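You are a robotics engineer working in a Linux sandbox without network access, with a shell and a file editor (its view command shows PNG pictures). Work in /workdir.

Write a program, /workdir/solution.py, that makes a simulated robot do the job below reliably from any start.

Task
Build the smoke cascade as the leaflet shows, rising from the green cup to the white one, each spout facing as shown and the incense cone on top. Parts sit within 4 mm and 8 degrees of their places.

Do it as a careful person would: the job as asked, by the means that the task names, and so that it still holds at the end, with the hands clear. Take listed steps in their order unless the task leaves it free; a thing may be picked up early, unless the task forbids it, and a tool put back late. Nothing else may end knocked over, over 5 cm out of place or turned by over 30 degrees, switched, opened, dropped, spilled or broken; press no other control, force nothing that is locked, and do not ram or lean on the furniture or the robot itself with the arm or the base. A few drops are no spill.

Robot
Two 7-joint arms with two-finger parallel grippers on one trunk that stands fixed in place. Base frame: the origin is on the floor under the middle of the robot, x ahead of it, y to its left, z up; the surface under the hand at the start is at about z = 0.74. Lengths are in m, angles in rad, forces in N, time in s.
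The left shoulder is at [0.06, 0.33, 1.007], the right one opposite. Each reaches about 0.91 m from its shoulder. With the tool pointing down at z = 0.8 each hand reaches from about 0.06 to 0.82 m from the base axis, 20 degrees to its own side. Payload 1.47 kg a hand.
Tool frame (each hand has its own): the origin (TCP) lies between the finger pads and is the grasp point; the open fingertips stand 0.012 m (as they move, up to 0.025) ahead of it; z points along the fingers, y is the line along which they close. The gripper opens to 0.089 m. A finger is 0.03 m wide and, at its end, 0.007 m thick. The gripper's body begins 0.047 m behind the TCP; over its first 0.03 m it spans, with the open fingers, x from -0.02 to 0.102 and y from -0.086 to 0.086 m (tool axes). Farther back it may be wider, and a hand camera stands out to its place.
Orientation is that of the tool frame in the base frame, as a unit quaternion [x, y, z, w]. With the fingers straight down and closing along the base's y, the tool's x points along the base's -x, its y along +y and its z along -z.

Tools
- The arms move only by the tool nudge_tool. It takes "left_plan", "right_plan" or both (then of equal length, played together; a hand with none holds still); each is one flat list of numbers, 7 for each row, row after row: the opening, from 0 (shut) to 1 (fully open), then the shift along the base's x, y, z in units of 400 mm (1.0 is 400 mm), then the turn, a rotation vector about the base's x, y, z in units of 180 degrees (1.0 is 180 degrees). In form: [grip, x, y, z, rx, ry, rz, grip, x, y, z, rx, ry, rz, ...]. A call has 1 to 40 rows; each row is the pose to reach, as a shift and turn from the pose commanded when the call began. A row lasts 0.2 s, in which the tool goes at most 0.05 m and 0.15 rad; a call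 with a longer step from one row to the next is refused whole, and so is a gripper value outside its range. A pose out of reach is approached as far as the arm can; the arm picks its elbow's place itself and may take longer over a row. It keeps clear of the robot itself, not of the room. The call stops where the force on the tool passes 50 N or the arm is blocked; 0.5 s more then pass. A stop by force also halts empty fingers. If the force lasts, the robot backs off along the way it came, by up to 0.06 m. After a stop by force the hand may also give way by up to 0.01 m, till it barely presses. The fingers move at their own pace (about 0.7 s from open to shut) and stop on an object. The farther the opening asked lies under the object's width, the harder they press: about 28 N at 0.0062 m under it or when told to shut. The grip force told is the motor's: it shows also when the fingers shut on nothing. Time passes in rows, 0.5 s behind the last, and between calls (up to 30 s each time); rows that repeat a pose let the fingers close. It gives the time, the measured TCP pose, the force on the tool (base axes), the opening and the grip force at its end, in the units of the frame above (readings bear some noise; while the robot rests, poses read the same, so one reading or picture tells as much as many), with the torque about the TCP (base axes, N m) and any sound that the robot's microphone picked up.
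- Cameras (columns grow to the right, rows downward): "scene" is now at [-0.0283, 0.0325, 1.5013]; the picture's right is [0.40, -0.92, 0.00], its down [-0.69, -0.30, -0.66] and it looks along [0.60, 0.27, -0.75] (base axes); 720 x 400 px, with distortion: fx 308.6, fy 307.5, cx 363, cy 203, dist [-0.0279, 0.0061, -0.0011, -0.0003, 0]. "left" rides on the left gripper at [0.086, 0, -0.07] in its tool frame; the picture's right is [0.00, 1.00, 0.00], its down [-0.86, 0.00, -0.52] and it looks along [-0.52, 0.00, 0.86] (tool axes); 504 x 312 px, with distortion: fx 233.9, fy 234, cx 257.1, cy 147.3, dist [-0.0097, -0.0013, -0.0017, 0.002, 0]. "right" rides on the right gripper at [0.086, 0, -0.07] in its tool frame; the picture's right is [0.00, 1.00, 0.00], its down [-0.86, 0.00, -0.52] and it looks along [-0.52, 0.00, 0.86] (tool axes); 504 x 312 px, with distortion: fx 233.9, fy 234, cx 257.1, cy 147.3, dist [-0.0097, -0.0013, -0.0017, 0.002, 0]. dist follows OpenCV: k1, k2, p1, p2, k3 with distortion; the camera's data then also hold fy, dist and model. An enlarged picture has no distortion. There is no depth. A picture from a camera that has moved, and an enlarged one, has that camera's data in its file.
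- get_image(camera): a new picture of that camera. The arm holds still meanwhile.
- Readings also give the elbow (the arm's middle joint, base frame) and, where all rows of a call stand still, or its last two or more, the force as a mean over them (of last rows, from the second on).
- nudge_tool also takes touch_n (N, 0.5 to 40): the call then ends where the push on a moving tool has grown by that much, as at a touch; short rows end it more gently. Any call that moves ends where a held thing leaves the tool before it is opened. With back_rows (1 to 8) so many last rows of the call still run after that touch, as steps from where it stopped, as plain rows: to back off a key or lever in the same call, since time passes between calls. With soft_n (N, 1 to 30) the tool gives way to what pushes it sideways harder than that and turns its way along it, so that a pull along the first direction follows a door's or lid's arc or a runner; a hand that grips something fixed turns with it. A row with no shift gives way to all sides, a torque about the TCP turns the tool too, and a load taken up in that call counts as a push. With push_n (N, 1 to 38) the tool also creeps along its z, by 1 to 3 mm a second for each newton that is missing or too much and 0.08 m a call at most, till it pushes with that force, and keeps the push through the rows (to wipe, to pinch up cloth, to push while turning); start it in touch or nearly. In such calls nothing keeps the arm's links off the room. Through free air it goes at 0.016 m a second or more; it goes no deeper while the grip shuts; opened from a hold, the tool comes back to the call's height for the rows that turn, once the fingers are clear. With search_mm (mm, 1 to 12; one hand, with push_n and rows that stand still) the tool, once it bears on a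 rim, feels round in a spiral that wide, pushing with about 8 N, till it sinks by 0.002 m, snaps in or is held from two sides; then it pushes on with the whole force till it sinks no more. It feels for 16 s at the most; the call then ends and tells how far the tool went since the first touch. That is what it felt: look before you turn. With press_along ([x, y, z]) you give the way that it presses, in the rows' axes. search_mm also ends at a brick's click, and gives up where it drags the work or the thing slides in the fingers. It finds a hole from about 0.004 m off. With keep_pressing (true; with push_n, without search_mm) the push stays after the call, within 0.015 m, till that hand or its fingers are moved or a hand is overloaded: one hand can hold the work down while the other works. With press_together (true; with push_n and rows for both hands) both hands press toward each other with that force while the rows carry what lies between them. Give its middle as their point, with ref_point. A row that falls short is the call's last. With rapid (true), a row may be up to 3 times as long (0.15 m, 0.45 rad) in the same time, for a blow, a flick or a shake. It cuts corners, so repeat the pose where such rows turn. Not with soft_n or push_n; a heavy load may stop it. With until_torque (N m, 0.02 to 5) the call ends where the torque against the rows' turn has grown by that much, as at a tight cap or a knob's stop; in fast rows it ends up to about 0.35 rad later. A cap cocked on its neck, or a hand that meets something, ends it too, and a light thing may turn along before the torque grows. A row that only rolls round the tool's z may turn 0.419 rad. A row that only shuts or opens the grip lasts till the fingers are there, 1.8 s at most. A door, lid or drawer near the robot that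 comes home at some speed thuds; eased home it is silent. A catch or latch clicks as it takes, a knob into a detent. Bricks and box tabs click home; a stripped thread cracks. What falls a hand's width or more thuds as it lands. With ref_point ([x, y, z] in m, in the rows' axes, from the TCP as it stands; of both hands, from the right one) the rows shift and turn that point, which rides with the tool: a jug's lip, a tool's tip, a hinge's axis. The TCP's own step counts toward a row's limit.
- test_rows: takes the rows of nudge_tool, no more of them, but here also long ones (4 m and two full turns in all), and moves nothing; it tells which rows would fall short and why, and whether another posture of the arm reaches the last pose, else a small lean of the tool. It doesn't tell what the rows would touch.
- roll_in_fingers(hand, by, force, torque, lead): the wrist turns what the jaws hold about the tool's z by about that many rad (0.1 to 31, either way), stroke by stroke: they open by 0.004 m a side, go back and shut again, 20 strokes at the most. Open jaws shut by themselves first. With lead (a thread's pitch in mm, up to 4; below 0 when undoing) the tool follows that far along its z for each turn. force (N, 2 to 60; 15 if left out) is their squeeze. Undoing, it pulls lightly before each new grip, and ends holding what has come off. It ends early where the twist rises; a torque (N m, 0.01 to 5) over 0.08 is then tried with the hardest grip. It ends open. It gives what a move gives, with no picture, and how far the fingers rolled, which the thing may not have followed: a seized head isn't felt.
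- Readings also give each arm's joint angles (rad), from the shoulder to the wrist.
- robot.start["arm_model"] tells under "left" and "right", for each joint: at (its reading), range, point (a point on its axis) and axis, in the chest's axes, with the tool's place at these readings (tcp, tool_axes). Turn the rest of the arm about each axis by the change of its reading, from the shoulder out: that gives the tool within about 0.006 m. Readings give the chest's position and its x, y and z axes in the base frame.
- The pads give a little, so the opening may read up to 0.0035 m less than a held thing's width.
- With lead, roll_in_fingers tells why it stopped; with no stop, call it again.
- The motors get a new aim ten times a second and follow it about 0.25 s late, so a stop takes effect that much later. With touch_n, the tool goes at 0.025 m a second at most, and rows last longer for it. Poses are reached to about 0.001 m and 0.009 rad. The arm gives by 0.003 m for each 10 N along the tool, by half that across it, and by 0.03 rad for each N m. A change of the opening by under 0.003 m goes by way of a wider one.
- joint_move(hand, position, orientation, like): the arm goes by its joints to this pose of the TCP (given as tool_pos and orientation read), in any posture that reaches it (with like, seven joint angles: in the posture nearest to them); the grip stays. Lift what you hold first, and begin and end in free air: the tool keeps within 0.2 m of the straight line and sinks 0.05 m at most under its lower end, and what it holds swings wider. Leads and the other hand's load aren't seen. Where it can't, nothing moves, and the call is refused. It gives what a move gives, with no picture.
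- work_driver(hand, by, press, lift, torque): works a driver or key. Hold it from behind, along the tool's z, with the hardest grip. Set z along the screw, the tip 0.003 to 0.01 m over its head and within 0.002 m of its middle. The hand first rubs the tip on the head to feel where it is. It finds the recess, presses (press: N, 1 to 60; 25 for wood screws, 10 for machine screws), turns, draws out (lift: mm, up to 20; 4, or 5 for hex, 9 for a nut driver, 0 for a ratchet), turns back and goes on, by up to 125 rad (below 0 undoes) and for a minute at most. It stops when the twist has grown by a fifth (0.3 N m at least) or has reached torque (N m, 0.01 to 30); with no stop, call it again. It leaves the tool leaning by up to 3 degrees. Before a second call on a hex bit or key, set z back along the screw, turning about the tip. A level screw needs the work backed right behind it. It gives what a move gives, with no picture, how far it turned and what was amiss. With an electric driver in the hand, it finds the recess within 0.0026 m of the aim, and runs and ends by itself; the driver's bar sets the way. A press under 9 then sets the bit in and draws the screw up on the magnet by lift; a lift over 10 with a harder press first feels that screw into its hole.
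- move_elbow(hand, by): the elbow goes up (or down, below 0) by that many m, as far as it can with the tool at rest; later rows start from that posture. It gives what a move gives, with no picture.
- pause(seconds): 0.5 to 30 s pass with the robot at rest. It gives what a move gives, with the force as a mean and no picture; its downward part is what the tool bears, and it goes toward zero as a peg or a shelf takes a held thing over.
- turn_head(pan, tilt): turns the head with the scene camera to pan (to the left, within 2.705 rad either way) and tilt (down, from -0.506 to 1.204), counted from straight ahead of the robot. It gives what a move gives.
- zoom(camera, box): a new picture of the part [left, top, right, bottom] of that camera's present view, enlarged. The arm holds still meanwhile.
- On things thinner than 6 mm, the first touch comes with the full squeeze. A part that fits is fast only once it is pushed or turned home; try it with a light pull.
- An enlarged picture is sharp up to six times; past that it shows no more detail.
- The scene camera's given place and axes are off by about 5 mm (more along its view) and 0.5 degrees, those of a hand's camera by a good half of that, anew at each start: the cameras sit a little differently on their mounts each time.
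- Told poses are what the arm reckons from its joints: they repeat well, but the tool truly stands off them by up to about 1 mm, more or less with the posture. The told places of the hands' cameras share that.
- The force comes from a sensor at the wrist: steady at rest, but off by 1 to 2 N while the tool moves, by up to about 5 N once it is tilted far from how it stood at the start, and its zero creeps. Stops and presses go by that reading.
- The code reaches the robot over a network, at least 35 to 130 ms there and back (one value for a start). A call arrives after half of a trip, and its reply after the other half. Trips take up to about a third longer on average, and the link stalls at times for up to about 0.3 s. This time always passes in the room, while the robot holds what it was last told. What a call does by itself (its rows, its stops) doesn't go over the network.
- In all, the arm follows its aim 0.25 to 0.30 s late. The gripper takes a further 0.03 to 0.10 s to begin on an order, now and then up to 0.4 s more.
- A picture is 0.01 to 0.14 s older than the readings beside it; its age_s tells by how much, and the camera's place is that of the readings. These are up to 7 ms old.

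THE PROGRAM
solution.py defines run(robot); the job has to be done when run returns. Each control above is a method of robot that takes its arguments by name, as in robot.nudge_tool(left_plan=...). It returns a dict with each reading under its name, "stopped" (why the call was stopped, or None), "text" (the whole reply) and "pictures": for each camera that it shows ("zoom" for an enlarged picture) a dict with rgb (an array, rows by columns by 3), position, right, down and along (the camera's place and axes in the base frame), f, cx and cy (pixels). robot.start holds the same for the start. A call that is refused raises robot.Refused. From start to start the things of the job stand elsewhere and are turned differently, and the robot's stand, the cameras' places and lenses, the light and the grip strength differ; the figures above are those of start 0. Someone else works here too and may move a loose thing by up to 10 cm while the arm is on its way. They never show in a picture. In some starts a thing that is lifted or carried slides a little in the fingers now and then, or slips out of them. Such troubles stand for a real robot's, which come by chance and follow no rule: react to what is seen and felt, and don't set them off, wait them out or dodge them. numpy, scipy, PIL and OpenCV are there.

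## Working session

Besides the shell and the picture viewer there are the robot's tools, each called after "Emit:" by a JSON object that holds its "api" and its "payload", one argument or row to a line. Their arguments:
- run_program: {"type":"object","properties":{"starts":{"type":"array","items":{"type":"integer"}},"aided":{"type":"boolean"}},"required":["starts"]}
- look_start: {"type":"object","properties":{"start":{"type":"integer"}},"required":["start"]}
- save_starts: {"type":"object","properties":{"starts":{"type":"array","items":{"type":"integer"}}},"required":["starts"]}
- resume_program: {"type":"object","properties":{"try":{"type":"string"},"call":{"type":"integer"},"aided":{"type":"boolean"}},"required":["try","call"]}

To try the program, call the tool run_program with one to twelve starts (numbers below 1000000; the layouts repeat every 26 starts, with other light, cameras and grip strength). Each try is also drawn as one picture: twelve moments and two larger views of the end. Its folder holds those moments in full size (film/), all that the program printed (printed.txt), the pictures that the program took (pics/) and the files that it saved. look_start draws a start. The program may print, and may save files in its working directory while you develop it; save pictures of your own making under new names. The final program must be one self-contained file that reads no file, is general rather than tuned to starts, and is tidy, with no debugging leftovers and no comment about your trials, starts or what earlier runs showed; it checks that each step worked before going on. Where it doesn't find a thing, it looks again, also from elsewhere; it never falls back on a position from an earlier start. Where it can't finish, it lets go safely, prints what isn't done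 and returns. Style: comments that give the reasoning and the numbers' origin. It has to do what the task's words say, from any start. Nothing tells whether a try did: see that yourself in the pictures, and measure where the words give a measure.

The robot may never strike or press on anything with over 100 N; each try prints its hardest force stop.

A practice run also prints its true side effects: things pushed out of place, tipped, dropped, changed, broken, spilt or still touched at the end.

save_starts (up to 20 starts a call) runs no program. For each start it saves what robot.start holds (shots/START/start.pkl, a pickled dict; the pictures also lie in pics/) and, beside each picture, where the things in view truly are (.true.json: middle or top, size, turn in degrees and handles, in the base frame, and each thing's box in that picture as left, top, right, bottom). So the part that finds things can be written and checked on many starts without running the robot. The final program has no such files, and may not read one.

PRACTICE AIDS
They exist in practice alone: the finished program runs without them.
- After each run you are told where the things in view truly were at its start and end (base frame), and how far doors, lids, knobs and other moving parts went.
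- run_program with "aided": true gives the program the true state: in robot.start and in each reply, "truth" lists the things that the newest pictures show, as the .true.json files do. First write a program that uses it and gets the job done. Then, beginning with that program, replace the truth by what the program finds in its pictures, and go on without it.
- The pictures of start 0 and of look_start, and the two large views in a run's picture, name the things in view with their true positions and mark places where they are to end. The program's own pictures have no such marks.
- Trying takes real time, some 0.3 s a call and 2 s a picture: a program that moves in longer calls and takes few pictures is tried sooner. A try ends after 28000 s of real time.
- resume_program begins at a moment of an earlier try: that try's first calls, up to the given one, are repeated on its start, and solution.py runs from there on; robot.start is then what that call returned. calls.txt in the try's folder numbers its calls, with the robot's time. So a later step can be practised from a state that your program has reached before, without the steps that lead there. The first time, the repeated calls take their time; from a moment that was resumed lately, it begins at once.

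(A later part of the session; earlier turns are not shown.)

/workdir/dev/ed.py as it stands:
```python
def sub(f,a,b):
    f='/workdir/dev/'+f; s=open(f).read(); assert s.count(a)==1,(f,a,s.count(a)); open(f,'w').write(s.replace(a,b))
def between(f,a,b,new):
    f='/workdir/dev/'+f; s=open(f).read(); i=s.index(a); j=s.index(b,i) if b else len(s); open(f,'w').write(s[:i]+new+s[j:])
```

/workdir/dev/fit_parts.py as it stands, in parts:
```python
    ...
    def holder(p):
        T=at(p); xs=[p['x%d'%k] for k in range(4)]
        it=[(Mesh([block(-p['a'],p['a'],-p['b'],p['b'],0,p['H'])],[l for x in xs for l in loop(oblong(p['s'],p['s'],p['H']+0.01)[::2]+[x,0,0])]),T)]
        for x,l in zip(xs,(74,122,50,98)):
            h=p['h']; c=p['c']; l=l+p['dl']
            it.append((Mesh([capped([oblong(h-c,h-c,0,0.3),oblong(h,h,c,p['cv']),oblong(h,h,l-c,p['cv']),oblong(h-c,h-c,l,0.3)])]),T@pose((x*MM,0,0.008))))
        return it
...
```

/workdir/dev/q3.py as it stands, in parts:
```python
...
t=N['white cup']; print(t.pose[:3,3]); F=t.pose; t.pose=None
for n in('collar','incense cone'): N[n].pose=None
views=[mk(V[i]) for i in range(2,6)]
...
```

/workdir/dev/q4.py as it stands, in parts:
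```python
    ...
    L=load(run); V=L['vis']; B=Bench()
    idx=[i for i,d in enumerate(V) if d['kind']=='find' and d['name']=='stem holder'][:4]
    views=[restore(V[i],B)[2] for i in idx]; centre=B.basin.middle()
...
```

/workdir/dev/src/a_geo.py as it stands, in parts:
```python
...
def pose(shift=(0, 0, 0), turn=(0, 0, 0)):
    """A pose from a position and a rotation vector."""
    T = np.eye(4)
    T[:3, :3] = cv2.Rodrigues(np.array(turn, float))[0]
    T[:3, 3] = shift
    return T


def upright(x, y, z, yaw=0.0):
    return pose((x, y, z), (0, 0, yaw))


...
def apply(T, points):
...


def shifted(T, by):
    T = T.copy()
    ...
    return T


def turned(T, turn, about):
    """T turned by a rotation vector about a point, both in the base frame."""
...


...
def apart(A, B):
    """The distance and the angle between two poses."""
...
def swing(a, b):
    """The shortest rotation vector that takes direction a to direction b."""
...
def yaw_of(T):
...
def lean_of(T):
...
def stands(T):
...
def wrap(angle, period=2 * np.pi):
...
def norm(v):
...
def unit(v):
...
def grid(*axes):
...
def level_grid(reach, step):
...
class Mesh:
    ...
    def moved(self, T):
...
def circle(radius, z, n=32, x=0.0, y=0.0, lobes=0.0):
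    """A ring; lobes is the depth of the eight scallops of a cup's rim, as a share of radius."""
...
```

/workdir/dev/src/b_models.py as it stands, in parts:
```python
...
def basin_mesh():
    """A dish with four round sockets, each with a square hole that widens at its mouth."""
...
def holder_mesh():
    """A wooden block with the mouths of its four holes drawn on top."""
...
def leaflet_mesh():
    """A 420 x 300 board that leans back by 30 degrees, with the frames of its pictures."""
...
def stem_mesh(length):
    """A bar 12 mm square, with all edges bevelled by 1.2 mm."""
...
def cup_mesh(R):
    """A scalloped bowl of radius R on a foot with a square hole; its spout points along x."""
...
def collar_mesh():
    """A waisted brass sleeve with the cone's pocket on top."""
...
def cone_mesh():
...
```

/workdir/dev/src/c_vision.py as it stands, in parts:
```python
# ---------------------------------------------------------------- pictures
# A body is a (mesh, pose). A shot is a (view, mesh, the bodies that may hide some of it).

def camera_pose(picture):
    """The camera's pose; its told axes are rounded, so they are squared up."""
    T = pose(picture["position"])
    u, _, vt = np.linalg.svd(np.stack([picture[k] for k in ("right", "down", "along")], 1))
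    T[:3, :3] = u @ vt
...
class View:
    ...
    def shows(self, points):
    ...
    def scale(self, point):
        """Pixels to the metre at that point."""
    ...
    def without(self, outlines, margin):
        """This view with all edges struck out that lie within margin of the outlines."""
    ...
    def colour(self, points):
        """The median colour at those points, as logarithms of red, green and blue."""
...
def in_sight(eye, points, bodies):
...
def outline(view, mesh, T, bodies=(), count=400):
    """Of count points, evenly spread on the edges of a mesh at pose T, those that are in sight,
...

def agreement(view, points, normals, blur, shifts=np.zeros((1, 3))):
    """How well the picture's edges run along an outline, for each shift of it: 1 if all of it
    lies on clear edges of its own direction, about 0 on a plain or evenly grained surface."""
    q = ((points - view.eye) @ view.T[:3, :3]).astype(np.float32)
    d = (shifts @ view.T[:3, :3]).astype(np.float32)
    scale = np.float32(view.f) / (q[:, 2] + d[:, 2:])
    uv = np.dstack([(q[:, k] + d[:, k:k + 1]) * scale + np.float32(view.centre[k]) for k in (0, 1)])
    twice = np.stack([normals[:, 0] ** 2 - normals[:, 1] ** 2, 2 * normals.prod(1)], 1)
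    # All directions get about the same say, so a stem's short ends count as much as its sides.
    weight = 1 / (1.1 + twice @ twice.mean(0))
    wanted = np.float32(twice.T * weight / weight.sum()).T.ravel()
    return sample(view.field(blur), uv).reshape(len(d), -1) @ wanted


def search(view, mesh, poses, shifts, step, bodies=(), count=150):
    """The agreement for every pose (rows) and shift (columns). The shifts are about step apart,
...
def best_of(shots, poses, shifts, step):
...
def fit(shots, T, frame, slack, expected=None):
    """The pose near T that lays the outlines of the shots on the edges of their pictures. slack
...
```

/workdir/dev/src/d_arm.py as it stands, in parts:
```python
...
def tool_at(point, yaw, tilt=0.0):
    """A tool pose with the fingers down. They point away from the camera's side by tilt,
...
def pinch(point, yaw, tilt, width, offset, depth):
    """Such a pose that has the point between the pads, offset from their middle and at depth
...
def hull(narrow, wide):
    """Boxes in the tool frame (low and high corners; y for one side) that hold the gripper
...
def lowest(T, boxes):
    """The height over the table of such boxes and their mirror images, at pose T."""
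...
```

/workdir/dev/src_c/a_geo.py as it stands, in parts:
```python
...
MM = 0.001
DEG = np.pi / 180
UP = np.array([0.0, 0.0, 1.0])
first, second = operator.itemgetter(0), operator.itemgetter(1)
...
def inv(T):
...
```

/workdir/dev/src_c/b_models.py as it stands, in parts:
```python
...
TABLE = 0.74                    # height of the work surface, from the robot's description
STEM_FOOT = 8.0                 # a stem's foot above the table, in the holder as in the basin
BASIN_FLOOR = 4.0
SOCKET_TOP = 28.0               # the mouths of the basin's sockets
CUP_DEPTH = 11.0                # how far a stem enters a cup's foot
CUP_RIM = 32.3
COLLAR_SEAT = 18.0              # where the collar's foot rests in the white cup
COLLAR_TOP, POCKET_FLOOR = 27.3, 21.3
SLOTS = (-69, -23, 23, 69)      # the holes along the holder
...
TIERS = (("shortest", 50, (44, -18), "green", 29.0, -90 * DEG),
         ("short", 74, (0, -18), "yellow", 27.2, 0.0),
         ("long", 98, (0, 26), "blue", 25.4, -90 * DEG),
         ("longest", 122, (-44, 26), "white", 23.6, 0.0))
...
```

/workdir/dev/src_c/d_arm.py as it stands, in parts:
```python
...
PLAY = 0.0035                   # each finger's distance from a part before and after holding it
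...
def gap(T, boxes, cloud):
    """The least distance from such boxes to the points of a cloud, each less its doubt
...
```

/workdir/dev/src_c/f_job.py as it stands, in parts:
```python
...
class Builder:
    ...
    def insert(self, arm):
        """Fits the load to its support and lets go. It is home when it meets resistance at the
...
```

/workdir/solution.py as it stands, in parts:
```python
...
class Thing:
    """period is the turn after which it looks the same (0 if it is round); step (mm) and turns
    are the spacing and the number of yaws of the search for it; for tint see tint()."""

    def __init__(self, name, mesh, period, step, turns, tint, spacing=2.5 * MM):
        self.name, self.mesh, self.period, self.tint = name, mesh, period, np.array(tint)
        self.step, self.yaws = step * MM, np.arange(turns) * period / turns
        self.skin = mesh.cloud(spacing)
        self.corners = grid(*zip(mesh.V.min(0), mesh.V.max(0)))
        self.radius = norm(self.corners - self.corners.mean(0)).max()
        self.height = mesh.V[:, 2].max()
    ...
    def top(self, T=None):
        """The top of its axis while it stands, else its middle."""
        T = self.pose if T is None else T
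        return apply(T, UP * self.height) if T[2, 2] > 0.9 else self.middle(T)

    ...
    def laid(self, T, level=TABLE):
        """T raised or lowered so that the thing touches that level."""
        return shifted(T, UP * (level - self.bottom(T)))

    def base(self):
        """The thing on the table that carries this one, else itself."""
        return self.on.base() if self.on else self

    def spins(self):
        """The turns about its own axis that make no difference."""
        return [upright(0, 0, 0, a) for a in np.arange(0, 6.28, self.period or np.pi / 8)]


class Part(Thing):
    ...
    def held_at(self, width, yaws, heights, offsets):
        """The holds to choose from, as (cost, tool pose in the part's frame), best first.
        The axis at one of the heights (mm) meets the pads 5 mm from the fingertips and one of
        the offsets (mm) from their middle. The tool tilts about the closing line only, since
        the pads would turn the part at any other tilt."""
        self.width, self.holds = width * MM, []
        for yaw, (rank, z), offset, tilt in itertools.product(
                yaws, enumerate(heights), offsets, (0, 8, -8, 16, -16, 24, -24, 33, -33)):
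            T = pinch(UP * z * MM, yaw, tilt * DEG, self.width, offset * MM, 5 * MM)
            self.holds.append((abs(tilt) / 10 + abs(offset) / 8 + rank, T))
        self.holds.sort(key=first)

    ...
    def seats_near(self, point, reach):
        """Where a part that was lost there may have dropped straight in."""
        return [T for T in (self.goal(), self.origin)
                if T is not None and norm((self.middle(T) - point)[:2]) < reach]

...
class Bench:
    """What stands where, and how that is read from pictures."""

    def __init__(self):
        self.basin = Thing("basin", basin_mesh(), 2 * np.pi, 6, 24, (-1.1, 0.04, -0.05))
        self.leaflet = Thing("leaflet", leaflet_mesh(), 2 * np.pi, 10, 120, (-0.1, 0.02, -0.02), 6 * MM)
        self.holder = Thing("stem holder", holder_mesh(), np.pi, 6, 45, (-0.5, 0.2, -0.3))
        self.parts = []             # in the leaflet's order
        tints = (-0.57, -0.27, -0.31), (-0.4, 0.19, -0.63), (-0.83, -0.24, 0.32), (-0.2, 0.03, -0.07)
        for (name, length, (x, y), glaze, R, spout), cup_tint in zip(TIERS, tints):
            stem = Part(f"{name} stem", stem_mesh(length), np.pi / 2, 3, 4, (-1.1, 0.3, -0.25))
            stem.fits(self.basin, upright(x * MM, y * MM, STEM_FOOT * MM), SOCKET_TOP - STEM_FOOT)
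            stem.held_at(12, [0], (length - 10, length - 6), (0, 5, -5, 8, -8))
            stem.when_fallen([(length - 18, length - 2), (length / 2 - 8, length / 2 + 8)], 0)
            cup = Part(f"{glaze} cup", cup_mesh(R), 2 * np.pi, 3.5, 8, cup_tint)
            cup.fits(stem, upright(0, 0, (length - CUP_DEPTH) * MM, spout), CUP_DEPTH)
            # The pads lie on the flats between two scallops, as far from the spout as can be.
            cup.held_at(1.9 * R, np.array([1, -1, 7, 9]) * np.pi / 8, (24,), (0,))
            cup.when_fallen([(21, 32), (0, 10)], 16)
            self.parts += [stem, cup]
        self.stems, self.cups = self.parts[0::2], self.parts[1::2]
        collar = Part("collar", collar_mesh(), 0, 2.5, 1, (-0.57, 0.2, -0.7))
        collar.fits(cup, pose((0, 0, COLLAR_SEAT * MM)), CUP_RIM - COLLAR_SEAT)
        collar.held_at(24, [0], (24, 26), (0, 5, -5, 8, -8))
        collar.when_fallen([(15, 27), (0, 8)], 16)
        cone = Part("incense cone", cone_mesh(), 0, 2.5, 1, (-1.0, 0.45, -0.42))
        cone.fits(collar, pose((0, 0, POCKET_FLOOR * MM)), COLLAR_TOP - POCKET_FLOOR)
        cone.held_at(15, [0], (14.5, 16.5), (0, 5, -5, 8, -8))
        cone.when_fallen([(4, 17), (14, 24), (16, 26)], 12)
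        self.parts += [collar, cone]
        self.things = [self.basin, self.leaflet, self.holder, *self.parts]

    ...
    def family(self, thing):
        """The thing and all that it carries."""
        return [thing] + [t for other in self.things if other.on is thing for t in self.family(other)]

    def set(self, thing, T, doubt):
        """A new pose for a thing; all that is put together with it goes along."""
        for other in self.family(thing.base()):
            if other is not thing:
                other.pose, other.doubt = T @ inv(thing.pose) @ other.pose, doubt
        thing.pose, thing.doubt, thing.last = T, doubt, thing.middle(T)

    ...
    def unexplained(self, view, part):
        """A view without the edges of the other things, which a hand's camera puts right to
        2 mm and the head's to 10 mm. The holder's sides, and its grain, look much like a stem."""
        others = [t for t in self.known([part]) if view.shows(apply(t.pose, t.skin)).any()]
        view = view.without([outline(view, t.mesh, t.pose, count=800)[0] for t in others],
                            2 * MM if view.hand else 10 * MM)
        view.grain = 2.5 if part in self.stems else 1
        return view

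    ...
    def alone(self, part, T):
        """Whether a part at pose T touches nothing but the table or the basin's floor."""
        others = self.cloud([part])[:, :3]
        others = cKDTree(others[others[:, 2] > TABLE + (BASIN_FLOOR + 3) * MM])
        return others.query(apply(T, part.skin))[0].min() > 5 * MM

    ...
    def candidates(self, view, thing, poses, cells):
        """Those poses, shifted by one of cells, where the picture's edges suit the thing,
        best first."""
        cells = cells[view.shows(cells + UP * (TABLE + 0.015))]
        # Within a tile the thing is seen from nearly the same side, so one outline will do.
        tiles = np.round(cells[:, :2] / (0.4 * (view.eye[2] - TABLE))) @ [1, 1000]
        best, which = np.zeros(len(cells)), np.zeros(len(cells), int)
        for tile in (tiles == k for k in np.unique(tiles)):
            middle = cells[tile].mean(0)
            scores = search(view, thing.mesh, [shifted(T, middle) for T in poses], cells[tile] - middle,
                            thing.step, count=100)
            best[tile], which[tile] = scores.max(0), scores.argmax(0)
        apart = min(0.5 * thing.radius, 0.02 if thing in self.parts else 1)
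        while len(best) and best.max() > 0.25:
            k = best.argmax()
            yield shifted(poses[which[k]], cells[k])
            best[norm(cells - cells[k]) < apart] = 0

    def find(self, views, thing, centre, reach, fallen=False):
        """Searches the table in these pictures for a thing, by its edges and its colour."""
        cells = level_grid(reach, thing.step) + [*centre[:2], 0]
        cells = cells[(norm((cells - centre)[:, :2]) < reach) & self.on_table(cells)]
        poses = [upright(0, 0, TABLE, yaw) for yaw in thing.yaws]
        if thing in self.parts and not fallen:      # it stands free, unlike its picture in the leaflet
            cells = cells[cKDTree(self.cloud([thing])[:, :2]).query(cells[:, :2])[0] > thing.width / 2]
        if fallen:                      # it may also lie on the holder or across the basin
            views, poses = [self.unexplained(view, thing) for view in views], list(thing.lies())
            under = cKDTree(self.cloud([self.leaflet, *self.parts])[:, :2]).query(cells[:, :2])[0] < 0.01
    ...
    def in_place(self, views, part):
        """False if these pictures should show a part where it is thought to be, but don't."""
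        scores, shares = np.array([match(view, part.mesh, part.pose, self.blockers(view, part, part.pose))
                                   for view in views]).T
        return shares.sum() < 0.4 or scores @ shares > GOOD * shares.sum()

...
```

```bash
cd /workdir/dev; python3 - <<'EOF'
from ed import *
sub('src/c_vision.py',"shifts=np.zeros((1, 3))):","shifts=NO_SHIFT):")
sub('src/c_vision.py',"""may hide some of it).

""","""may hide some of it).

NO_SHIFT = np.zeros((1, 3))


""")
EOF
cat > src/e_bench.py <<'EOF'


# ---------------------------------------------------------------- the things
# Choices are weighed by costs, whose unit is the harm of tilting the tool by 10 degrees.

class Thing:
    """period is the turn after which it looks the same (0 if it is round); step (mm) and turns
    are the spacing and the number of yaws of the search for it; for tint see Bench.coloured()."""

    def __init__(self, name, mesh, period, step, turns, tint, spacing=2.5 * MM):
        self.name, self.mesh, self.period, self.tint = name, mesh, period, np.array(tint)
        self.step, self.yaws = step * MM, np.arange(turns) * period / turns
        self.skin = mesh.cloud(spacing)
        self.corners = grid(*zip(mesh.V.min(0), mesh.V.max(0)))
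        self.radius = norm(self.corners - self.corners.mean(0)).max()
        self.height = mesh.V[:, 2].max()
        self.pose = None            # None while it is not known, or in a hand
        self.last = None            # where its middle was last known to be
        self.doubt = 0.0            # how far off the pose may be
        self.on = None              # the thing that carries it

    def is_rough(self):
        """Whether it still needs a close look, after which the doubt is 0.5 to 3 mm."""
        return self.doubt > 5 * MM

    def middle(self, T=None):
        return apply(self.pose if T is None else T, UP * self.height / 2)

    def top(self, T=None):
        """The top of its axis while it stands, else its middle."""
        T = self.pose if T is None else T
        return apply(T, UP * self.height) if T[2, 2] > 0.9 else self.middle(T)

    def bottom(self, T):
        return apply(T, self.mesh.V)[:, 2].min()

    def distance(self, point):
        return norm(apply(self.pose, self.skin) - point).min()

    def laid(self, T, level=TABLE):
        """T raised or lowered so that the thing touches that level."""
        return shifted(T, UP * (level - self.bottom(T)))

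    def base(self):
        """The thing on the table that carries this one, else itself."""
        return self.on.base() if self.on else self

    def spins(self):
        """The turns about its own axis that make no difference."""
        return [upright(0, 0, 0, a) for a in np.arange(0, 6.28, self.period or np.pi / 8)]


class Part(Thing):
    """A thing that is to be fitted. The three methods that describe it take mm and degrees."""

    def __init__(self, *args):
        super().__init__(*args)
        self.is_stem = self.period == np.pi / 2
        self.origin = None          # where it last stood before it was taken up

    def fits(self, support, seat, entry):
        """It belongs at pose seat in the support's frame, which it enters by entry."""
        self.support, self.seat, self.entry = support, seat, entry * MM

    def held_at(self, width, yaws, heights, offsets):
        """The holds to choose from, as (cost, tool pose in the part's frame), best first.
        Its axis, at one of the heights, meets the pads 5 mm from the fingertips and one of the
        offsets from their middle. The tool tilts about the closing line only, since the pads
        would turn the part at any other tilt."""
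        self.width, self.holds = width * MM, []
        tilts = 0, 8, -8, 16, -16, 24, -24, 33, -33
        for yaw, z, offset, tilt in itertools.product(yaws, heights, offsets, tilts):
            T = pinch(UP * z * MM, yaw * DEG, tilt * DEG, self.width, offset * MM, 5 * MM)
            self.holds.append((abs(tilt) / 10 + abs(offset) / 8 + heights.index(z), T))
        self.holds.sort(key=first)

    def when_fallen(self, bands, rights):
        """A fallen part is taken by one of the bands (from, to, along its axis). Let go at
        a lean of up to rights, about half its tipping angle, it ends on its foot."""
        self.bands, self.rights = np.array(bands) * MM, rights

    def goal(self):
        T = self.support.pose @ self.seat
        return upright(*T[:3, 3], yaw_of(T))

    def at_goal(self):
        """With a quarter of the 4 mm and 8 degrees that the task allows to spare."""
        off = inv(self.goal()) @ self.pose
        turn = abs(wrap(yaw_of(off), self.period)) if self.period else 0
        return (norm(self.middle() - self.middle(self.goal())) < 3 * MM
                and max(turn, lean_of(off)) < 6 * DEG)

    def seats_near(self, point, reach):
        """Where a part that was lost there may have dropped straight in."""
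        return [T for T in (self.goal(), self.origin)
                if T is not None and norm((self.middle(T) - point)[:2]) < reach]

    def end_for_end(self, T):
        return T @ pose(UP * self.height, (np.pi, 0, 0))

    def lies(self):
        """Ways to lie on the table with the middle over the origin. From one to the next its
        ends move by two steps of the search."""
        angle = min(0.5, 4 * self.step / max(self.height, self.width))
        for lean in np.arange(0, 91 if self.is_stem else 181, 30) * DEG:
            turns = int(2 * np.pi * np.sin(lean) / angle) + 1
            for yaw in self.yaws if turns == 1 else np.arange(turns) * 2 * np.pi / turns:
                T = upright(0, 0, 0, yaw) @ pose(turn=(0, -lean, 0))
                yield self.laid(shifted(T, -self.middle(T)))

    def turns(self):
        """Ways to take the part as it is and put it down elsewhere, turned about the level
        closing line, as (cost, its pose, hold, width, its pose after the turn)."""
        if stands(self.pose):
            for (cost, hold), spin in itertools.product(self.holds, self.spins()):
                yield cost, self.pose @ spin, hold, self.width, self.pose @ spin
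        # The closing line is square to its axis, which leaves a choice where that is steep.
        steep = abs(self.pose[2, 2]) > np.cos(20 * DEG)
        axis, choices = self.pose[:, 0 if steep else 2], (4 if self.is_stem else 16) if steep else 2
        yaws = np.arctan2(axis[1], axis[0]) + np.arange(choices) * 2 * np.pi / choices
        starts = [self.pose, self.end_for_end(self.pose)] if self.is_stem else [self.pose]
        for start, yaw, band in itertools.product(starts, yaws, self.bands):
            yield from self.turns_by(start, yaw, *band)

    def turns_by(self, start, yaw, low, high):
        """Those of turns() that take it by one band from one side. The tool tilts by up to 48
        degrees at either end, so one turn stands up a part that lies. One that is upside down is
        first laid on its side, and one that can't be reached for a turn is only moved."""
        ahead, aside = upright(0, 0, 0, yaw)[:3, :2].T
        own = np.insert(apply(start, self.skin), 3, 0, 1)
        centre = apply(start, UP * (low + high) / 2)
        across = (own[(self.skin[:, 2] > low) & (self.skin[:, 2] < high), :3] - centre) @ aside
        centre, width = centre + aside * (across.max() + across.min()) / 2, np.ptp(across)
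        slant, boxes = np.arctan2(start[:3, 2] @ ahead, start[2, 2]), hull(width, width + 2 * PLAY)
        # The leans that it may be left at, and the places on the pads, each with its cost.
        leans = {(abs(lean) / 4, lean) for lean in self.rights * np.linspace(-1, 1, 5)}
        if lean_of(self.pose) > 105 * DEG:
            leans |= {(20 + abs(lean) / 10, lean) for lean in (-100, -85, 85, 100)}
        pads = sorted((abs(offset) / 6 + (12 - depth) / 4, offset * MM, depth * MM)
                      for offset in (0, 6, -6, 10, -10, 12.5, -12.5) for depth in (12, 7, 4))
        for tilt, (cost, lean) in itertools.product(np.arange(-48, 49, 6) * DEG,
                                                    leans | {(45, slant / DEG)}):
            last_tilt = tilt + wrap(slant - lean * DEG)
            if abs(last_tilt) > 48.5 * DEG:
                continue
            cost += (tilt ** 2 + last_tilt ** 2) * 2 - 100 * (centre[2] - TABLE)
            for pad_cost, offset, depth in pads:
                T = pinch(centre, yaw, tilt, width, offset, depth)
                if lowest(T, boxes) > MM:
                    hold = inv(start) @ T
                    end = self.laid(tool_at((0, 0, 0), 0, last_tilt) @ inv(hold))
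                    # Only the pads' own give may be taken up by the rest of the part.
                    if lowest(end @ hold, boxes) > MM and gap(T, boxes, own)[0] > -1.2 * MM:
                        yield cost + pad_cost, start, hold, width, end
                        break


def kit():
    """The parts, in the leaflet's order, after the basin that they go into. The search steps are
    about a tenth of a thing's width, and the tints are read from pictures of the kit."""
    basin = Thing("basin", basin_mesh(), 2 * np.pi, 6, 24, (-1.1, 0.04, -0.05))
    glazes = {"green": (-0.57, -0.27, -0.31), "yellow": (-0.4, 0.19, -0.63),
              "blue": (-0.83, -0.24, 0.32), "white": (-0.2, 0.03, -0.07)}
    parts, offsets = [], (0, 5, -5, 8, -8)      # off their middle, the pads clear a neighbour
    for name, length, (x, y), glaze, radius, spout in TIERS:
        stem = Part(f"{name} stem", stem_mesh(length), np.pi / 2, 3, 4, (-1.1, 0.3, -0.25))
        stem.fits(basin, upright(x * MM, y * MM, STEM_FOOT * MM), SOCKET_TOP - STEM_FOOT)
        # Held at its top, it has the fingers above the cup of the tier below.
        stem.held_at(12, [0], (length - 10, length - 6), offsets)
        stem.when_fallen([(length - 18, length - 2), (length / 2 - 8, length / 2 + 8)], 0)
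        cup = Part(f"{glaze} cup", cup_mesh(radius), 2 * np.pi, 3.5, 8, glazes[glaze])
        cup.fits(stem, upright(0, 0, (length - CUP_DEPTH) * MM, spout), CUP_DEPTH)
        # The pads lie on the flats between two scallops, as far from the spout as can be.
        cup.held_at(1.9 * radius, (22.5, -22.5, 157.5, 202.5), (24,), (0,))
        cup.when_fallen([(21, 32), (0, 10)], 16)
        parts += [stem, cup]
    # These two are held with the fingertips a few mm above the rim of what they enter.
    collar = Part("collar", collar_mesh(), 0, 2.5, 1, (-0.57, 0.2, -0.7))
    collar.fits(parts[-1], pose((0, 0, COLLAR_SEAT * MM)), CUP_RIM - COLLAR_SEAT)
    collar.held_at(24, [0], (24, 26), offsets)
    collar.when_fallen([(15, 27), (0, 8)], 16)
    cone = Part("incense cone", cone_mesh(), 0, 2.5, 1, (-1.0, 0.45, -0.42))
    cone.fits(collar, pose((0, 0, POCKET_FLOOR * MM)), COLLAR_TOP - POCKET_FLOOR)
    cone.held_at(15, [0], (14.5, 16.5), offsets)
    cone.when_fallen([(4, 17), (14, 24), (16, 26)], 12)
    return [basin, *parts, collar, cone]


# ---------------------------------------------------------------- where they are

# A thing's own edges, some of them faint, give a match of 0.5 to 0.9, and stray ones about 0.2.
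GOOD = 0.4          # enough for a thing that is put together with others, or only to be looked at
SURE = 0.56         # for a loose one, whose shadow has half of its outline too
ROUGH = 0.02        # the doubt after a search: twice what the scene camera is off by at 1 m

# The leaflet stands at the back of the table. In its frame: the corners of the table's top, with
# 0.07 m to spare since it may stand anywhere along there, and points on the wall behind.
TABLE_TOP = (-0.45, -0.54), (0.2, 0.54)
WALL = grid([0.21], np.arange(-0.9, 0.9, 0.025), np.arange(0, 0.5, 0.025))


class Bench:
    """What stands where, and how that is read from pictures."""

    def __init__(self):
        self.basin, *self.parts = kit()
        self.stems, self.cups = self.parts[0:-2:2], self.parts[1:-2:2]
        self.holder = Thing("stem holder", holder_mesh(), np.pi, 6, 45, (-0.5, 0.2, -0.3))
        self.leaflet = Thing("leaflet", leaflet_mesh(), 2 * np.pi, 10, 120, (-0.1, 0.02, -0.02),
                             spacing=6 * MM)
        self.things = [self.basin, self.leaflet, self.holder, *self.parts]

    def known(self, but=()):
        return [thing for thing in self.things if thing.pose is not None and thing not in but]

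    def fitted(self):
        return [part for part in self.parts if part.on is part.support]

    def family(self, thing):
        """The thing and all that it carries."""
        return sum((self.family(other) for other in self.things if other.on is thing), [thing])

    def set(self, thing, T, doubt):
        """A new pose for a thing; all that is put together with it goes along."""
        for other in self.family(thing.base()):
            if other is not thing:
                other.pose, other.doubt = T @ inv(thing.pose) @ other.pose, doubt
        thing.pose, thing.doubt, thing.last = T, doubt, thing.middle(T)

    def cloud(self, but=()):
        """Points on all known things and on the wall, each with its doubt."""
        skins = [(apply(thing.pose, thing.skin), thing.doubt) for thing in self.known(but)]
        if self.leaflet.pose is not None:
            skins.append((apply(self.leaflet.pose, WALL), 0.01))
        return np.vstack([np.zeros((0, 4))] + [np.insert(skin, 3, off, 1) for skin, off in skins])

    def clearance(self, points, but):
        """How far each of the points is from the known things, as seen from above."""
        return cKDTree(self.cloud(but)[:, :2]).query(points[:, :2])[0]

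    def on_table(self, points):
        if self.leaflet.pose is None:
            return np.ones(len(points), bool)
        own = apply(inv(self.leaflet.pose), points)[:, :2]
        return ((own > TABLE_TOP[0]) & (own < TABLE_TOP[1])).all(1)

    def blockers(self, view, thing, T):
        """The bodies that may hide some of a thing at pose T."""
        ray, bodies, family = thing.middle(T) - view.eye, list(view.hand), self.family(thing.base())
        for other in self.known([thing]):
            place = T @ inv(thing.pose) @ other.pose if other in family else other.pose
            to = other.middle(place) - view.eye
            if norm(to - ray * np.clip(to @ ray / (ray @ ray), 0, 1)) < thing.radius + other.radius:
                bodies.append((other.mesh, place))
        return bodies

    def shot(self, view, thing, T):
        return view, thing.mesh, self.blockers(view, thing, T)

    def match(self, view, thing, T):
        return match(view, thing.mesh, T, self.blockers(view, thing, T))

    def coloured(self, view, thing, T, fallen):
        """Whether the picture has the thing's tint at pose T; the cups differ in little else.
        A tint is brightness, redness and blueness against the table round the thing, which takes
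        out the light and the camera's cast. The leeway is about half the step from one glaze to
        the next, but wide for brightness, and wider for a fallen part, which shows other faces."""
        bodies = self.blockers(view, thing, T)
        skin = apply(T, thing.skin[::len(thing.skin) // 80 + 1])
        skin = skin[in_sight(view.eye, skin, [(thing.mesh, T), *bodies])]
        table = np.vstack([circle(thing.radius + out, TABLE, 32, *thing.middle(T)[:2])
                           for out in (0.02, 0.05, 0.09, 0.13)])
        table = table[in_sight(view.eye, table, bodies) & view.shows(table)][:32]
        r, g, b = view.colour(skin) - view.colour(table)
        leeway = np.array([0.7, 0.17, 0.25]) * (1.4 if fallen else 1)
        return (abs([g, r - g, b - g] - thing.tint) < leeway).all()

    # ------------------------------------------------------------ things that stand

    def shots(self, view, thing, T):
        """For a thing at pose T. All that is put together with it counts as one body, so that
        a dark stem's end is placed by the whole basin."""
        shots = [self.shot(view, thing, T)]
        for other in self.family(thing.base()):
            if other is not thing:
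                own = inv(thing.pose) @ other.pose
                if view.shows(apply(T @ own, other.skin[::10])).any():
                    shots.append((view, other.mesh.moved(own), self.blockers(view, other, T @ own)))
        return shots

    def settle(self, view, thing, T, reach, turn):
        """The best pose on the same level within reach and turn of T, its match, and the share
        of it that shows. The grid narrows, at most sixfold a round, to what the picture resolves."""
        base = thing.base()
        if not base.period and abs(T[2, 2]) > 0.9:
            turn = 0
        finest = max(0.8 * MM, 1 / view.scale(thing.middle(T)))
        expected, slack = T, np.array([reach, reach, 0, 0, 0, turn / 4])
        while True:
            step = max(reach / 9, finest)
            n = int(np.ceil(turn * base.radius / step / 2))
            poses = [turned(T, UP * turn * k / max(n, 1), thing.top(T)) for k in range(-n, n + 1)]
            T = best_of(self.shots(view, thing, T), poses, level_grid(reach, step), step)
            if step == finest:
                break
            reach, turn = 1.5 * step, min(turn, 3 * step / base.radius)
        fits = []       # a neighbouring edge can win on the grid, so the expected pose is tried too
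        for start in (T, expected) if apart(T, expected)[0] < 5 * MM else (T,):
            shots = self.shots(view, thing, start)
            T = fit(shots, start, pose(thing.top(start)), slack, expected)
            matches = np.array([match(view, mesh, T, bodies) for _, mesh, bodies in shots])
            fits.append((matches.prod(1).sum(), T, *matches[0]))
        return max(fits, key=first)[1:]

    def faced(self, view, thing, T, otherwise=None):
        """T, or the look-alike of it that the picture favours; otherwise if it can't tell.
        The basin's sockets stand the same after half a turn and 8 mm, but for their colours;
        a cup is the same after an eighth of a turn, but for its spout."""
        bodies = self.blockers(view, thing, T)
        if thing is self.basin:
            rims = [apply(T, circle(11.5, SOCKET_TOP, 16, *t.socket) * MM) for t in TIERS[1:3]]
            yellow, blue = (view.colour(rim[in_sight(view.eye, rim, bodies)]) for rim in rims)
            warmer = (yellow - blue) @ [1, 0, -1]       # about 1.4, by the glazes' tints
            if warmer < -0.3:
                return self.settle(view, thing, T @ upright(0, 8 * MM, 0, np.pi), 3 * MM, DEG)[0]
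            return T if warmer > 0.3 or self.fitted() else otherwise
        if thing in self.cups:
            poses = [T @ upright(0, 0, 0, k * np.pi / 4) for k in range(8)]
            scores, blur = [], 0.4 * MM * view.scale(T[:3, 3])
            for P in poses:
                points, normals = outline(view, thing.mesh, P, bodies, 800)
                spout = apply(inv(P), points)[:, 0] > thing.corners[:, 1].max() + MM
                spout &= view.shows(points)
                points, normals = points[spout], normals[spout]
                scores.append(agreement(view, points, normals, blur)[0] if len(points) > 8 else 0)
            next_best, best = np.argsort(scores)[-2:]
            return poses[best] if scores[best] > max(scores[next_best] + 0.15, 0.3) else otherwise
        return T

    def track(self, view, thing, need=GOOD):
        """Brings a standing thing's pose up to date from a hand's picture; False if it isn't
        seen there. The last pose holds to 4 mm, or as far as its doubt says."""
        if not stands(thing.pose):
            return False
        rough, reach = thing.is_rough(), max(1.5 * thing.doubt, 4 * MM)
        turn = min(0.6, max(3 * thing.doubt, 4 * MM) / thing.base().radius)
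        T, score, share = self.settle(view, thing, thing.pose, reach, turn)
        if score < SURE and not rough:      # it may have been nudged
            wider = self.settle(view, thing, thing.pose, 0.025, 3 * turn)
            if wider[1] > max(score + 0.15, SURE) and wider[2] > 0.8 * share:
                T, score, share = wider
        if score < need or share < (0.25 if rough and thing is not self.leaflet else 0.1):
            return False
        if thing.on is self.holder:         # had the holder been moved, the next stem could pass
            score, share = self.match(view, self.holder, T @ inv(thing.pose) @ self.holder.pose)
            if score < 0.3 and share > 0.1:
                return False
        if rough:
            T = self.faced(view, thing, T)
        if T is not None:                   # it now holds to a pixel and a half
            self.set(thing, T, max(0.5 * MM, 1.5 / view.scale(thing.middle(T))))
        return T is not None

    def in_place(self, views, part):
        """False if these pictures should show a part where it is thought to be, but don't."""
        scores, shares = np.array([self.match(view, part, part.pose) for view in views]).T
        return shares.sum() < 0.4 or scores @ shares > GOOD * shares.sum()

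    def sort_stems(self, view):
        """Tells by their upper ends which stem stands in which of the holder's holes; False if
        the picture leaves that in doubt."""
        holes = [self.holder.pose @ pose((x * MM, 0, STEM_FOOT * MM)) for x in SLOTS]
        scores = np.zeros((4, 4))
        for (i, stem), (j, hole) in itertools.product(enumerate(self.stems), enumerate(holes)):
            points, normals = outline(view, stem.mesh, hole)
            end, blur = points[:, 2] > stem.top(hole)[2] - 6 * MM, view.scale(hole[:3, 3]) * MM / 2
            scores[i, j] = agreement(view, points[end], normals[end], blur,
                                     level_grid(3 * MM, MM)).max()
        order = max(itertools.permutations(range(4)), key=lambda js: scores[range(4), js].sum())
        for stem, j in zip(self.stems, order):
            stem.pose, stem.doubt, stem.on = holes[j], self.holder.doubt, self.holder
        return scores[range(4), order].min() > 0.3

    # ------------------------------------------------------------ parts that may lie any way

    def unexplained(self, view, part):
        """A view without the edges of the other things, which a hand's camera puts right to
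        2 mm and the head's to 10 mm. The holder's sides, and its grain, look much like a stem."""
        others = [t for t in self.known([part]) if view.shows(apply(t.pose, t.skin)).any()]
        view = view.without([outline(view, t.mesh, t.pose, count=800)[0] for t in others],
                            2 * MM if view.hand else 10 * MM)
        view.grain = 2.5 if part.is_stem else 1
        return view

    def alone(self, part, T):
        """Whether a part at pose T touches nothing but the table or the basin's floor."""
        others = self.cloud([part])[:, :3]
        others = cKDTree(others[others[:, 2] > TABLE + (BASIN_FLOOR + 3) * MM])
        return others.query(apply(T, part.skin))[0].min() > 5 * MM

    def tumble(self, views, part, T):
        """The best pose near T, found in ever finer steps, and its match. One picture doesn't
        tell the part's height, so then it is kept on its level."""
        level, single = part.bottom(T), len(views) == 1

        def shots(T):
            return [self.shot(view, part, T) for view in views]

        def better(T, turns, step):
            poses = [turned(T, T[:3, :3] @ turn, part.middle(T)) for turn in turns]
            steps = np.arange(-2, 3) * step
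            if single:
                poses = [part.laid(P, level) for P in poses]
            return best_of(shots(T), poses, grid(steps, steps, [0] if single else steps), step)

        for step, turn in ((2.5 * MM, 0.2), (1.8 * MM, 0.12), (1.2 * MM, 0.06), (0.8 * MM, 0.03)):
            T = better(T, grid((-turn, 0, turn), (-turn, 0, turn), [0]), step)
            if part.period and step > MM:
                T = better(T, grid([0], [0], np.arange(0, part.period, np.pi / 16)), step)
        slack = np.r_[3 * MM, 3 * MM, 3 * MM * (not single), [3 * DEG] * 3]
        T = fit(shots(T), T, pose(part.middle(T)), slack)
        scores, shares = np.array([self.match(view, part, T) for view in views]).T
        # A scrap of an outline matches too easily, and nothing floats or leans on air.
        propped = part.bottom(T) > TABLE + 0.015 or (part.is_stem and 0.2 < abs(T[2, 2]) < 0.98)
        belief = 0.7 if propped and self.alone(part, T) else 1
        return T, belief * scores @ shares / max(shares.sum(), 0.6 if single else 0.9)

    def pin_down(self, views, part):
        """Places a part from two close pictures, within ROUGH of where it is thought to be and up
        to 35 mm over the table, which takes in the holder's top and the basin's sockets."""
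        views, step = [self.unexplained(view, part) for view in views], 3.5 * MM
        poses = [shifted(T, part.middle() * [1, 1, 0]) for T in part.lies()]
        across = np.arange(-6, 7) * step
        shifts = grid(across, across, np.arange(11) * step)
        scores = sum(search(view, part.mesh, poses, shifts, step,
                            self.blockers(view, part, part.pose), 100) for view in views)
        starts = [shifted(poses[k], shifts[scores[k].argmax()]) for k in np.argsort(-scores.max(1))]
        T, score = max((self.tumble(views, part, T) for T in [part.pose] + starts[:8]), key=second)
        if score < SURE or not any(self.coloured(view, part, T, fallen=True) for view in views):
            return False
        for view in views:
            T = self.faced(view, part, T, otherwise=T)
        self.set(part, self.at_rest(part, T), MM)
        return True

    def at_rest(self, part, T):
        """Two pictures give a height to about 5 mm and a lean to about 5 degrees. What the part
        must be resting on tells them better."""
        middle = part.middle(T)
        if part.is_stem and T[2, 2] < 0:    # its ends are alike
            T = part.end_for_end(T)
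        if lean_of(T) < max(5 * DEG, 6 * MM / part.height):
            T = upright(*(middle - UP * part.height / 2), yaw_of(T))
            for seat in part.seats_near(middle, 5 * MM):
                if abs(T[2, 3] - seat[2, 3]) < 5 * MM:
                    return part.laid(T, seat[2, 3])
        alone = self.alone(part, T)
        if alone and part.is_stem and lean_of(T) > 70 * DEG:    # then it lies flat on one side
            T = turned(T, swing(T[:3, 2], T[:3, 2] * [1, 1, 0]), middle)
            side = max([*T[:3, :2].T, *-T[:3, :2].T], key=lambda normal: normal[2])
            T = turned(T, swing(side, UP), middle)
        in_basin = norm((middle - self.basin.middle())[:2]) < 0.08
        floor = TABLE + BASIN_FLOOR * MM * in_basin
        rests = -6 * MM < part.bottom(T) - floor < (8 if alone else 3) * MM
        return part.laid(T, floor) if rests else T

    # ------------------------------------------------------------ searching the table

    def candidates(self, view, thing, poses, cells):
        """Those poses, shifted by one of cells, where the picture's edges suit the thing,
        best first."""
        cells = cells[view.shows(cells + UP * (TABLE + 0.015))]
        # Within a tile the thing is seen from nearly the same side, so one outline will do.
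        tiles = np.round(cells[:, :2] / (0.4 * (view.eye[2] - TABLE))) @ [1, 1000]
        best, which = np.zeros(len(cells)), np.zeros(len(cells), int)
        for tile in (tiles == k for k in np.unique(tiles)):
            middle = cells[tile].mean(0)
            scores = search(view, thing.mesh, [shifted(T, middle) for T in poses],
                            cells[tile] - middle, thing.step, count=100)
            best[tile], which[tile] = scores.max(0), scores.argmax(0)
        same = min(0.5 * thing.radius, ROUGH if thing in self.parts else np.inf)
        while len(best) and best.max() > 0.25:
            k = best.argmax()
            yield shifted(poses[which[k]], cells[k])
            best[norm(cells - cells[k]) < same] = 0

    def find(self, views, thing, centre, reach, fallen=False):
        """Searches the table in these pictures for a thing, by its edges and its colour."""
        cells = level_grid(reach, thing.step) + [*centre[:2], 0]
        cells = cells[(norm((cells - centre)[:, :2]) < reach) & self.on_table(cells)]
        poses = [upright(0, 0, TABLE, yaw) for yaw in thing.yaws]
        if thing in self.parts and not fallen:      # it stands free, unlike its likeness in print
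            cells = cells[self.clearance(cells, [thing]) > thing.width / 2]
        if fallen:                      # it may also lie on the holder or across the basin
            views, poses = [self.unexplained(view, thing) for view in views], list(thing.lies())
            raised = cells[self.clearance(cells, [self.leaflet, *self.parts]) < 0.01]
            cells = np.vstack([cells, raised + UP * self.holder.height])
        elif thing is self.leaflet:     # it faces the robot
            poses = [T for T in poses if T[:2, 0] @ unit(centre[:2]) > 0.6]
        elif thing.pose is not None:    # pushed aside, it isn't turned half round
            poses = [T @ spin for T in poses for spin in thing.spins()]
            poses = [T for T in poses if T[:, 0] @ thing.pose[:, 0] > 0.2]
        # With all the ways to lie there are more likely places, and stray edges match better.
        tries, beyond_doubt = (40, 0.72) if fallen else (15, 0.6)
        found = [(0, None, None)]
        for view in views:
            for T in itertools.islice(self.candidates(view, thing, poses, cells), tries):
                bodies = self.blockers(view, thing, T)
                if not (self.coloured(view, thing, T, fallen)
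                        and in_sight(view.eye, thing.top(T)[None], bodies)[0]):
                    continue
                if fallen:
                    T, score = self.tumble([view], thing, T)
                else:
                    turn = thing.period / len(thing.yaws)
                    T, score, share = self.settle(view, thing, T, 0.015, turn)
                    score *= min(share / 0.7, 1)
                found.append((score, T, view))
                if score > beyond_doubt:
                    break
        score, T, view = max(found, key=first)
        if score > GOOD:
            self.set(thing, self.faced(view, thing, T, otherwise=T), ROUGH)
        return score > GOOD
EOF
```

```text
(no output)
```

```bash
cd /workdir/dev; sed -n 262,282p src/f_job.py; python3 - <<'EOF'
from ed import *
sub('src/e_bench.py','''    """The parts, in the leaflet's order, after the basin that they go into. The search steps are
    about a tenth of a thing's width, and the tints are read from pictures of the kit."""''','''    """The basin, then the parts in the leaflet's order. The smaller a thing's details, the finer
    the step of the search for it. The tints are read from pictures of the kit."""''')
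EOF
```

```text
                return np.inf
        reach, roll = arm.posture(T)
        hidden = blocked(apply(T, MOUNT[:3, 3]) + UP * rise, watched, cloud)
        return (3 * max(0, 1 - reach / 0.05) + 6 * max(0, abs(roll) - 2.1) ** 2
                + 0.1 * abs(roll - arm.posture(arm.aim)[1]) + 5 * max(0, 1 - room / (3 * MM))
                + 4 * hidden + arm.failures_near(T))

    def best_spin(self, arm, part, place, hold, cloud, at_goal):
        """Of the part's equivalent poses at a place, the best for this hold: (cost, pose)."""
        rise = part.entry + 0.02 if at_goal else HOVER
        watched = apply(place, UP * (part.entry + 2 * MM)) if at_goal else part.top(place)
        return min(((self.rate(arm, place @ spin @ hold, part.width, rise, watched, cloud), place @ spin)
                    for spin in part.spins()), key=first)

    def plan_move(self, part, source, target, to_goal):
        """The best plan that takes a standing part from source to target."""
        cloud, best = self.bench.cloud([part]), NO_PLAN
        clouds = [cloud[norm((cloud[:, :3] - T[:3, 3])[:, :2]) < 0.25] for T in (source, target)]
        for (cost, hold), arm in itertools.product(part.holds, self.arms):
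            cost += 0.5 * (arm is not self.arm)
            if cost < best.cost:
```

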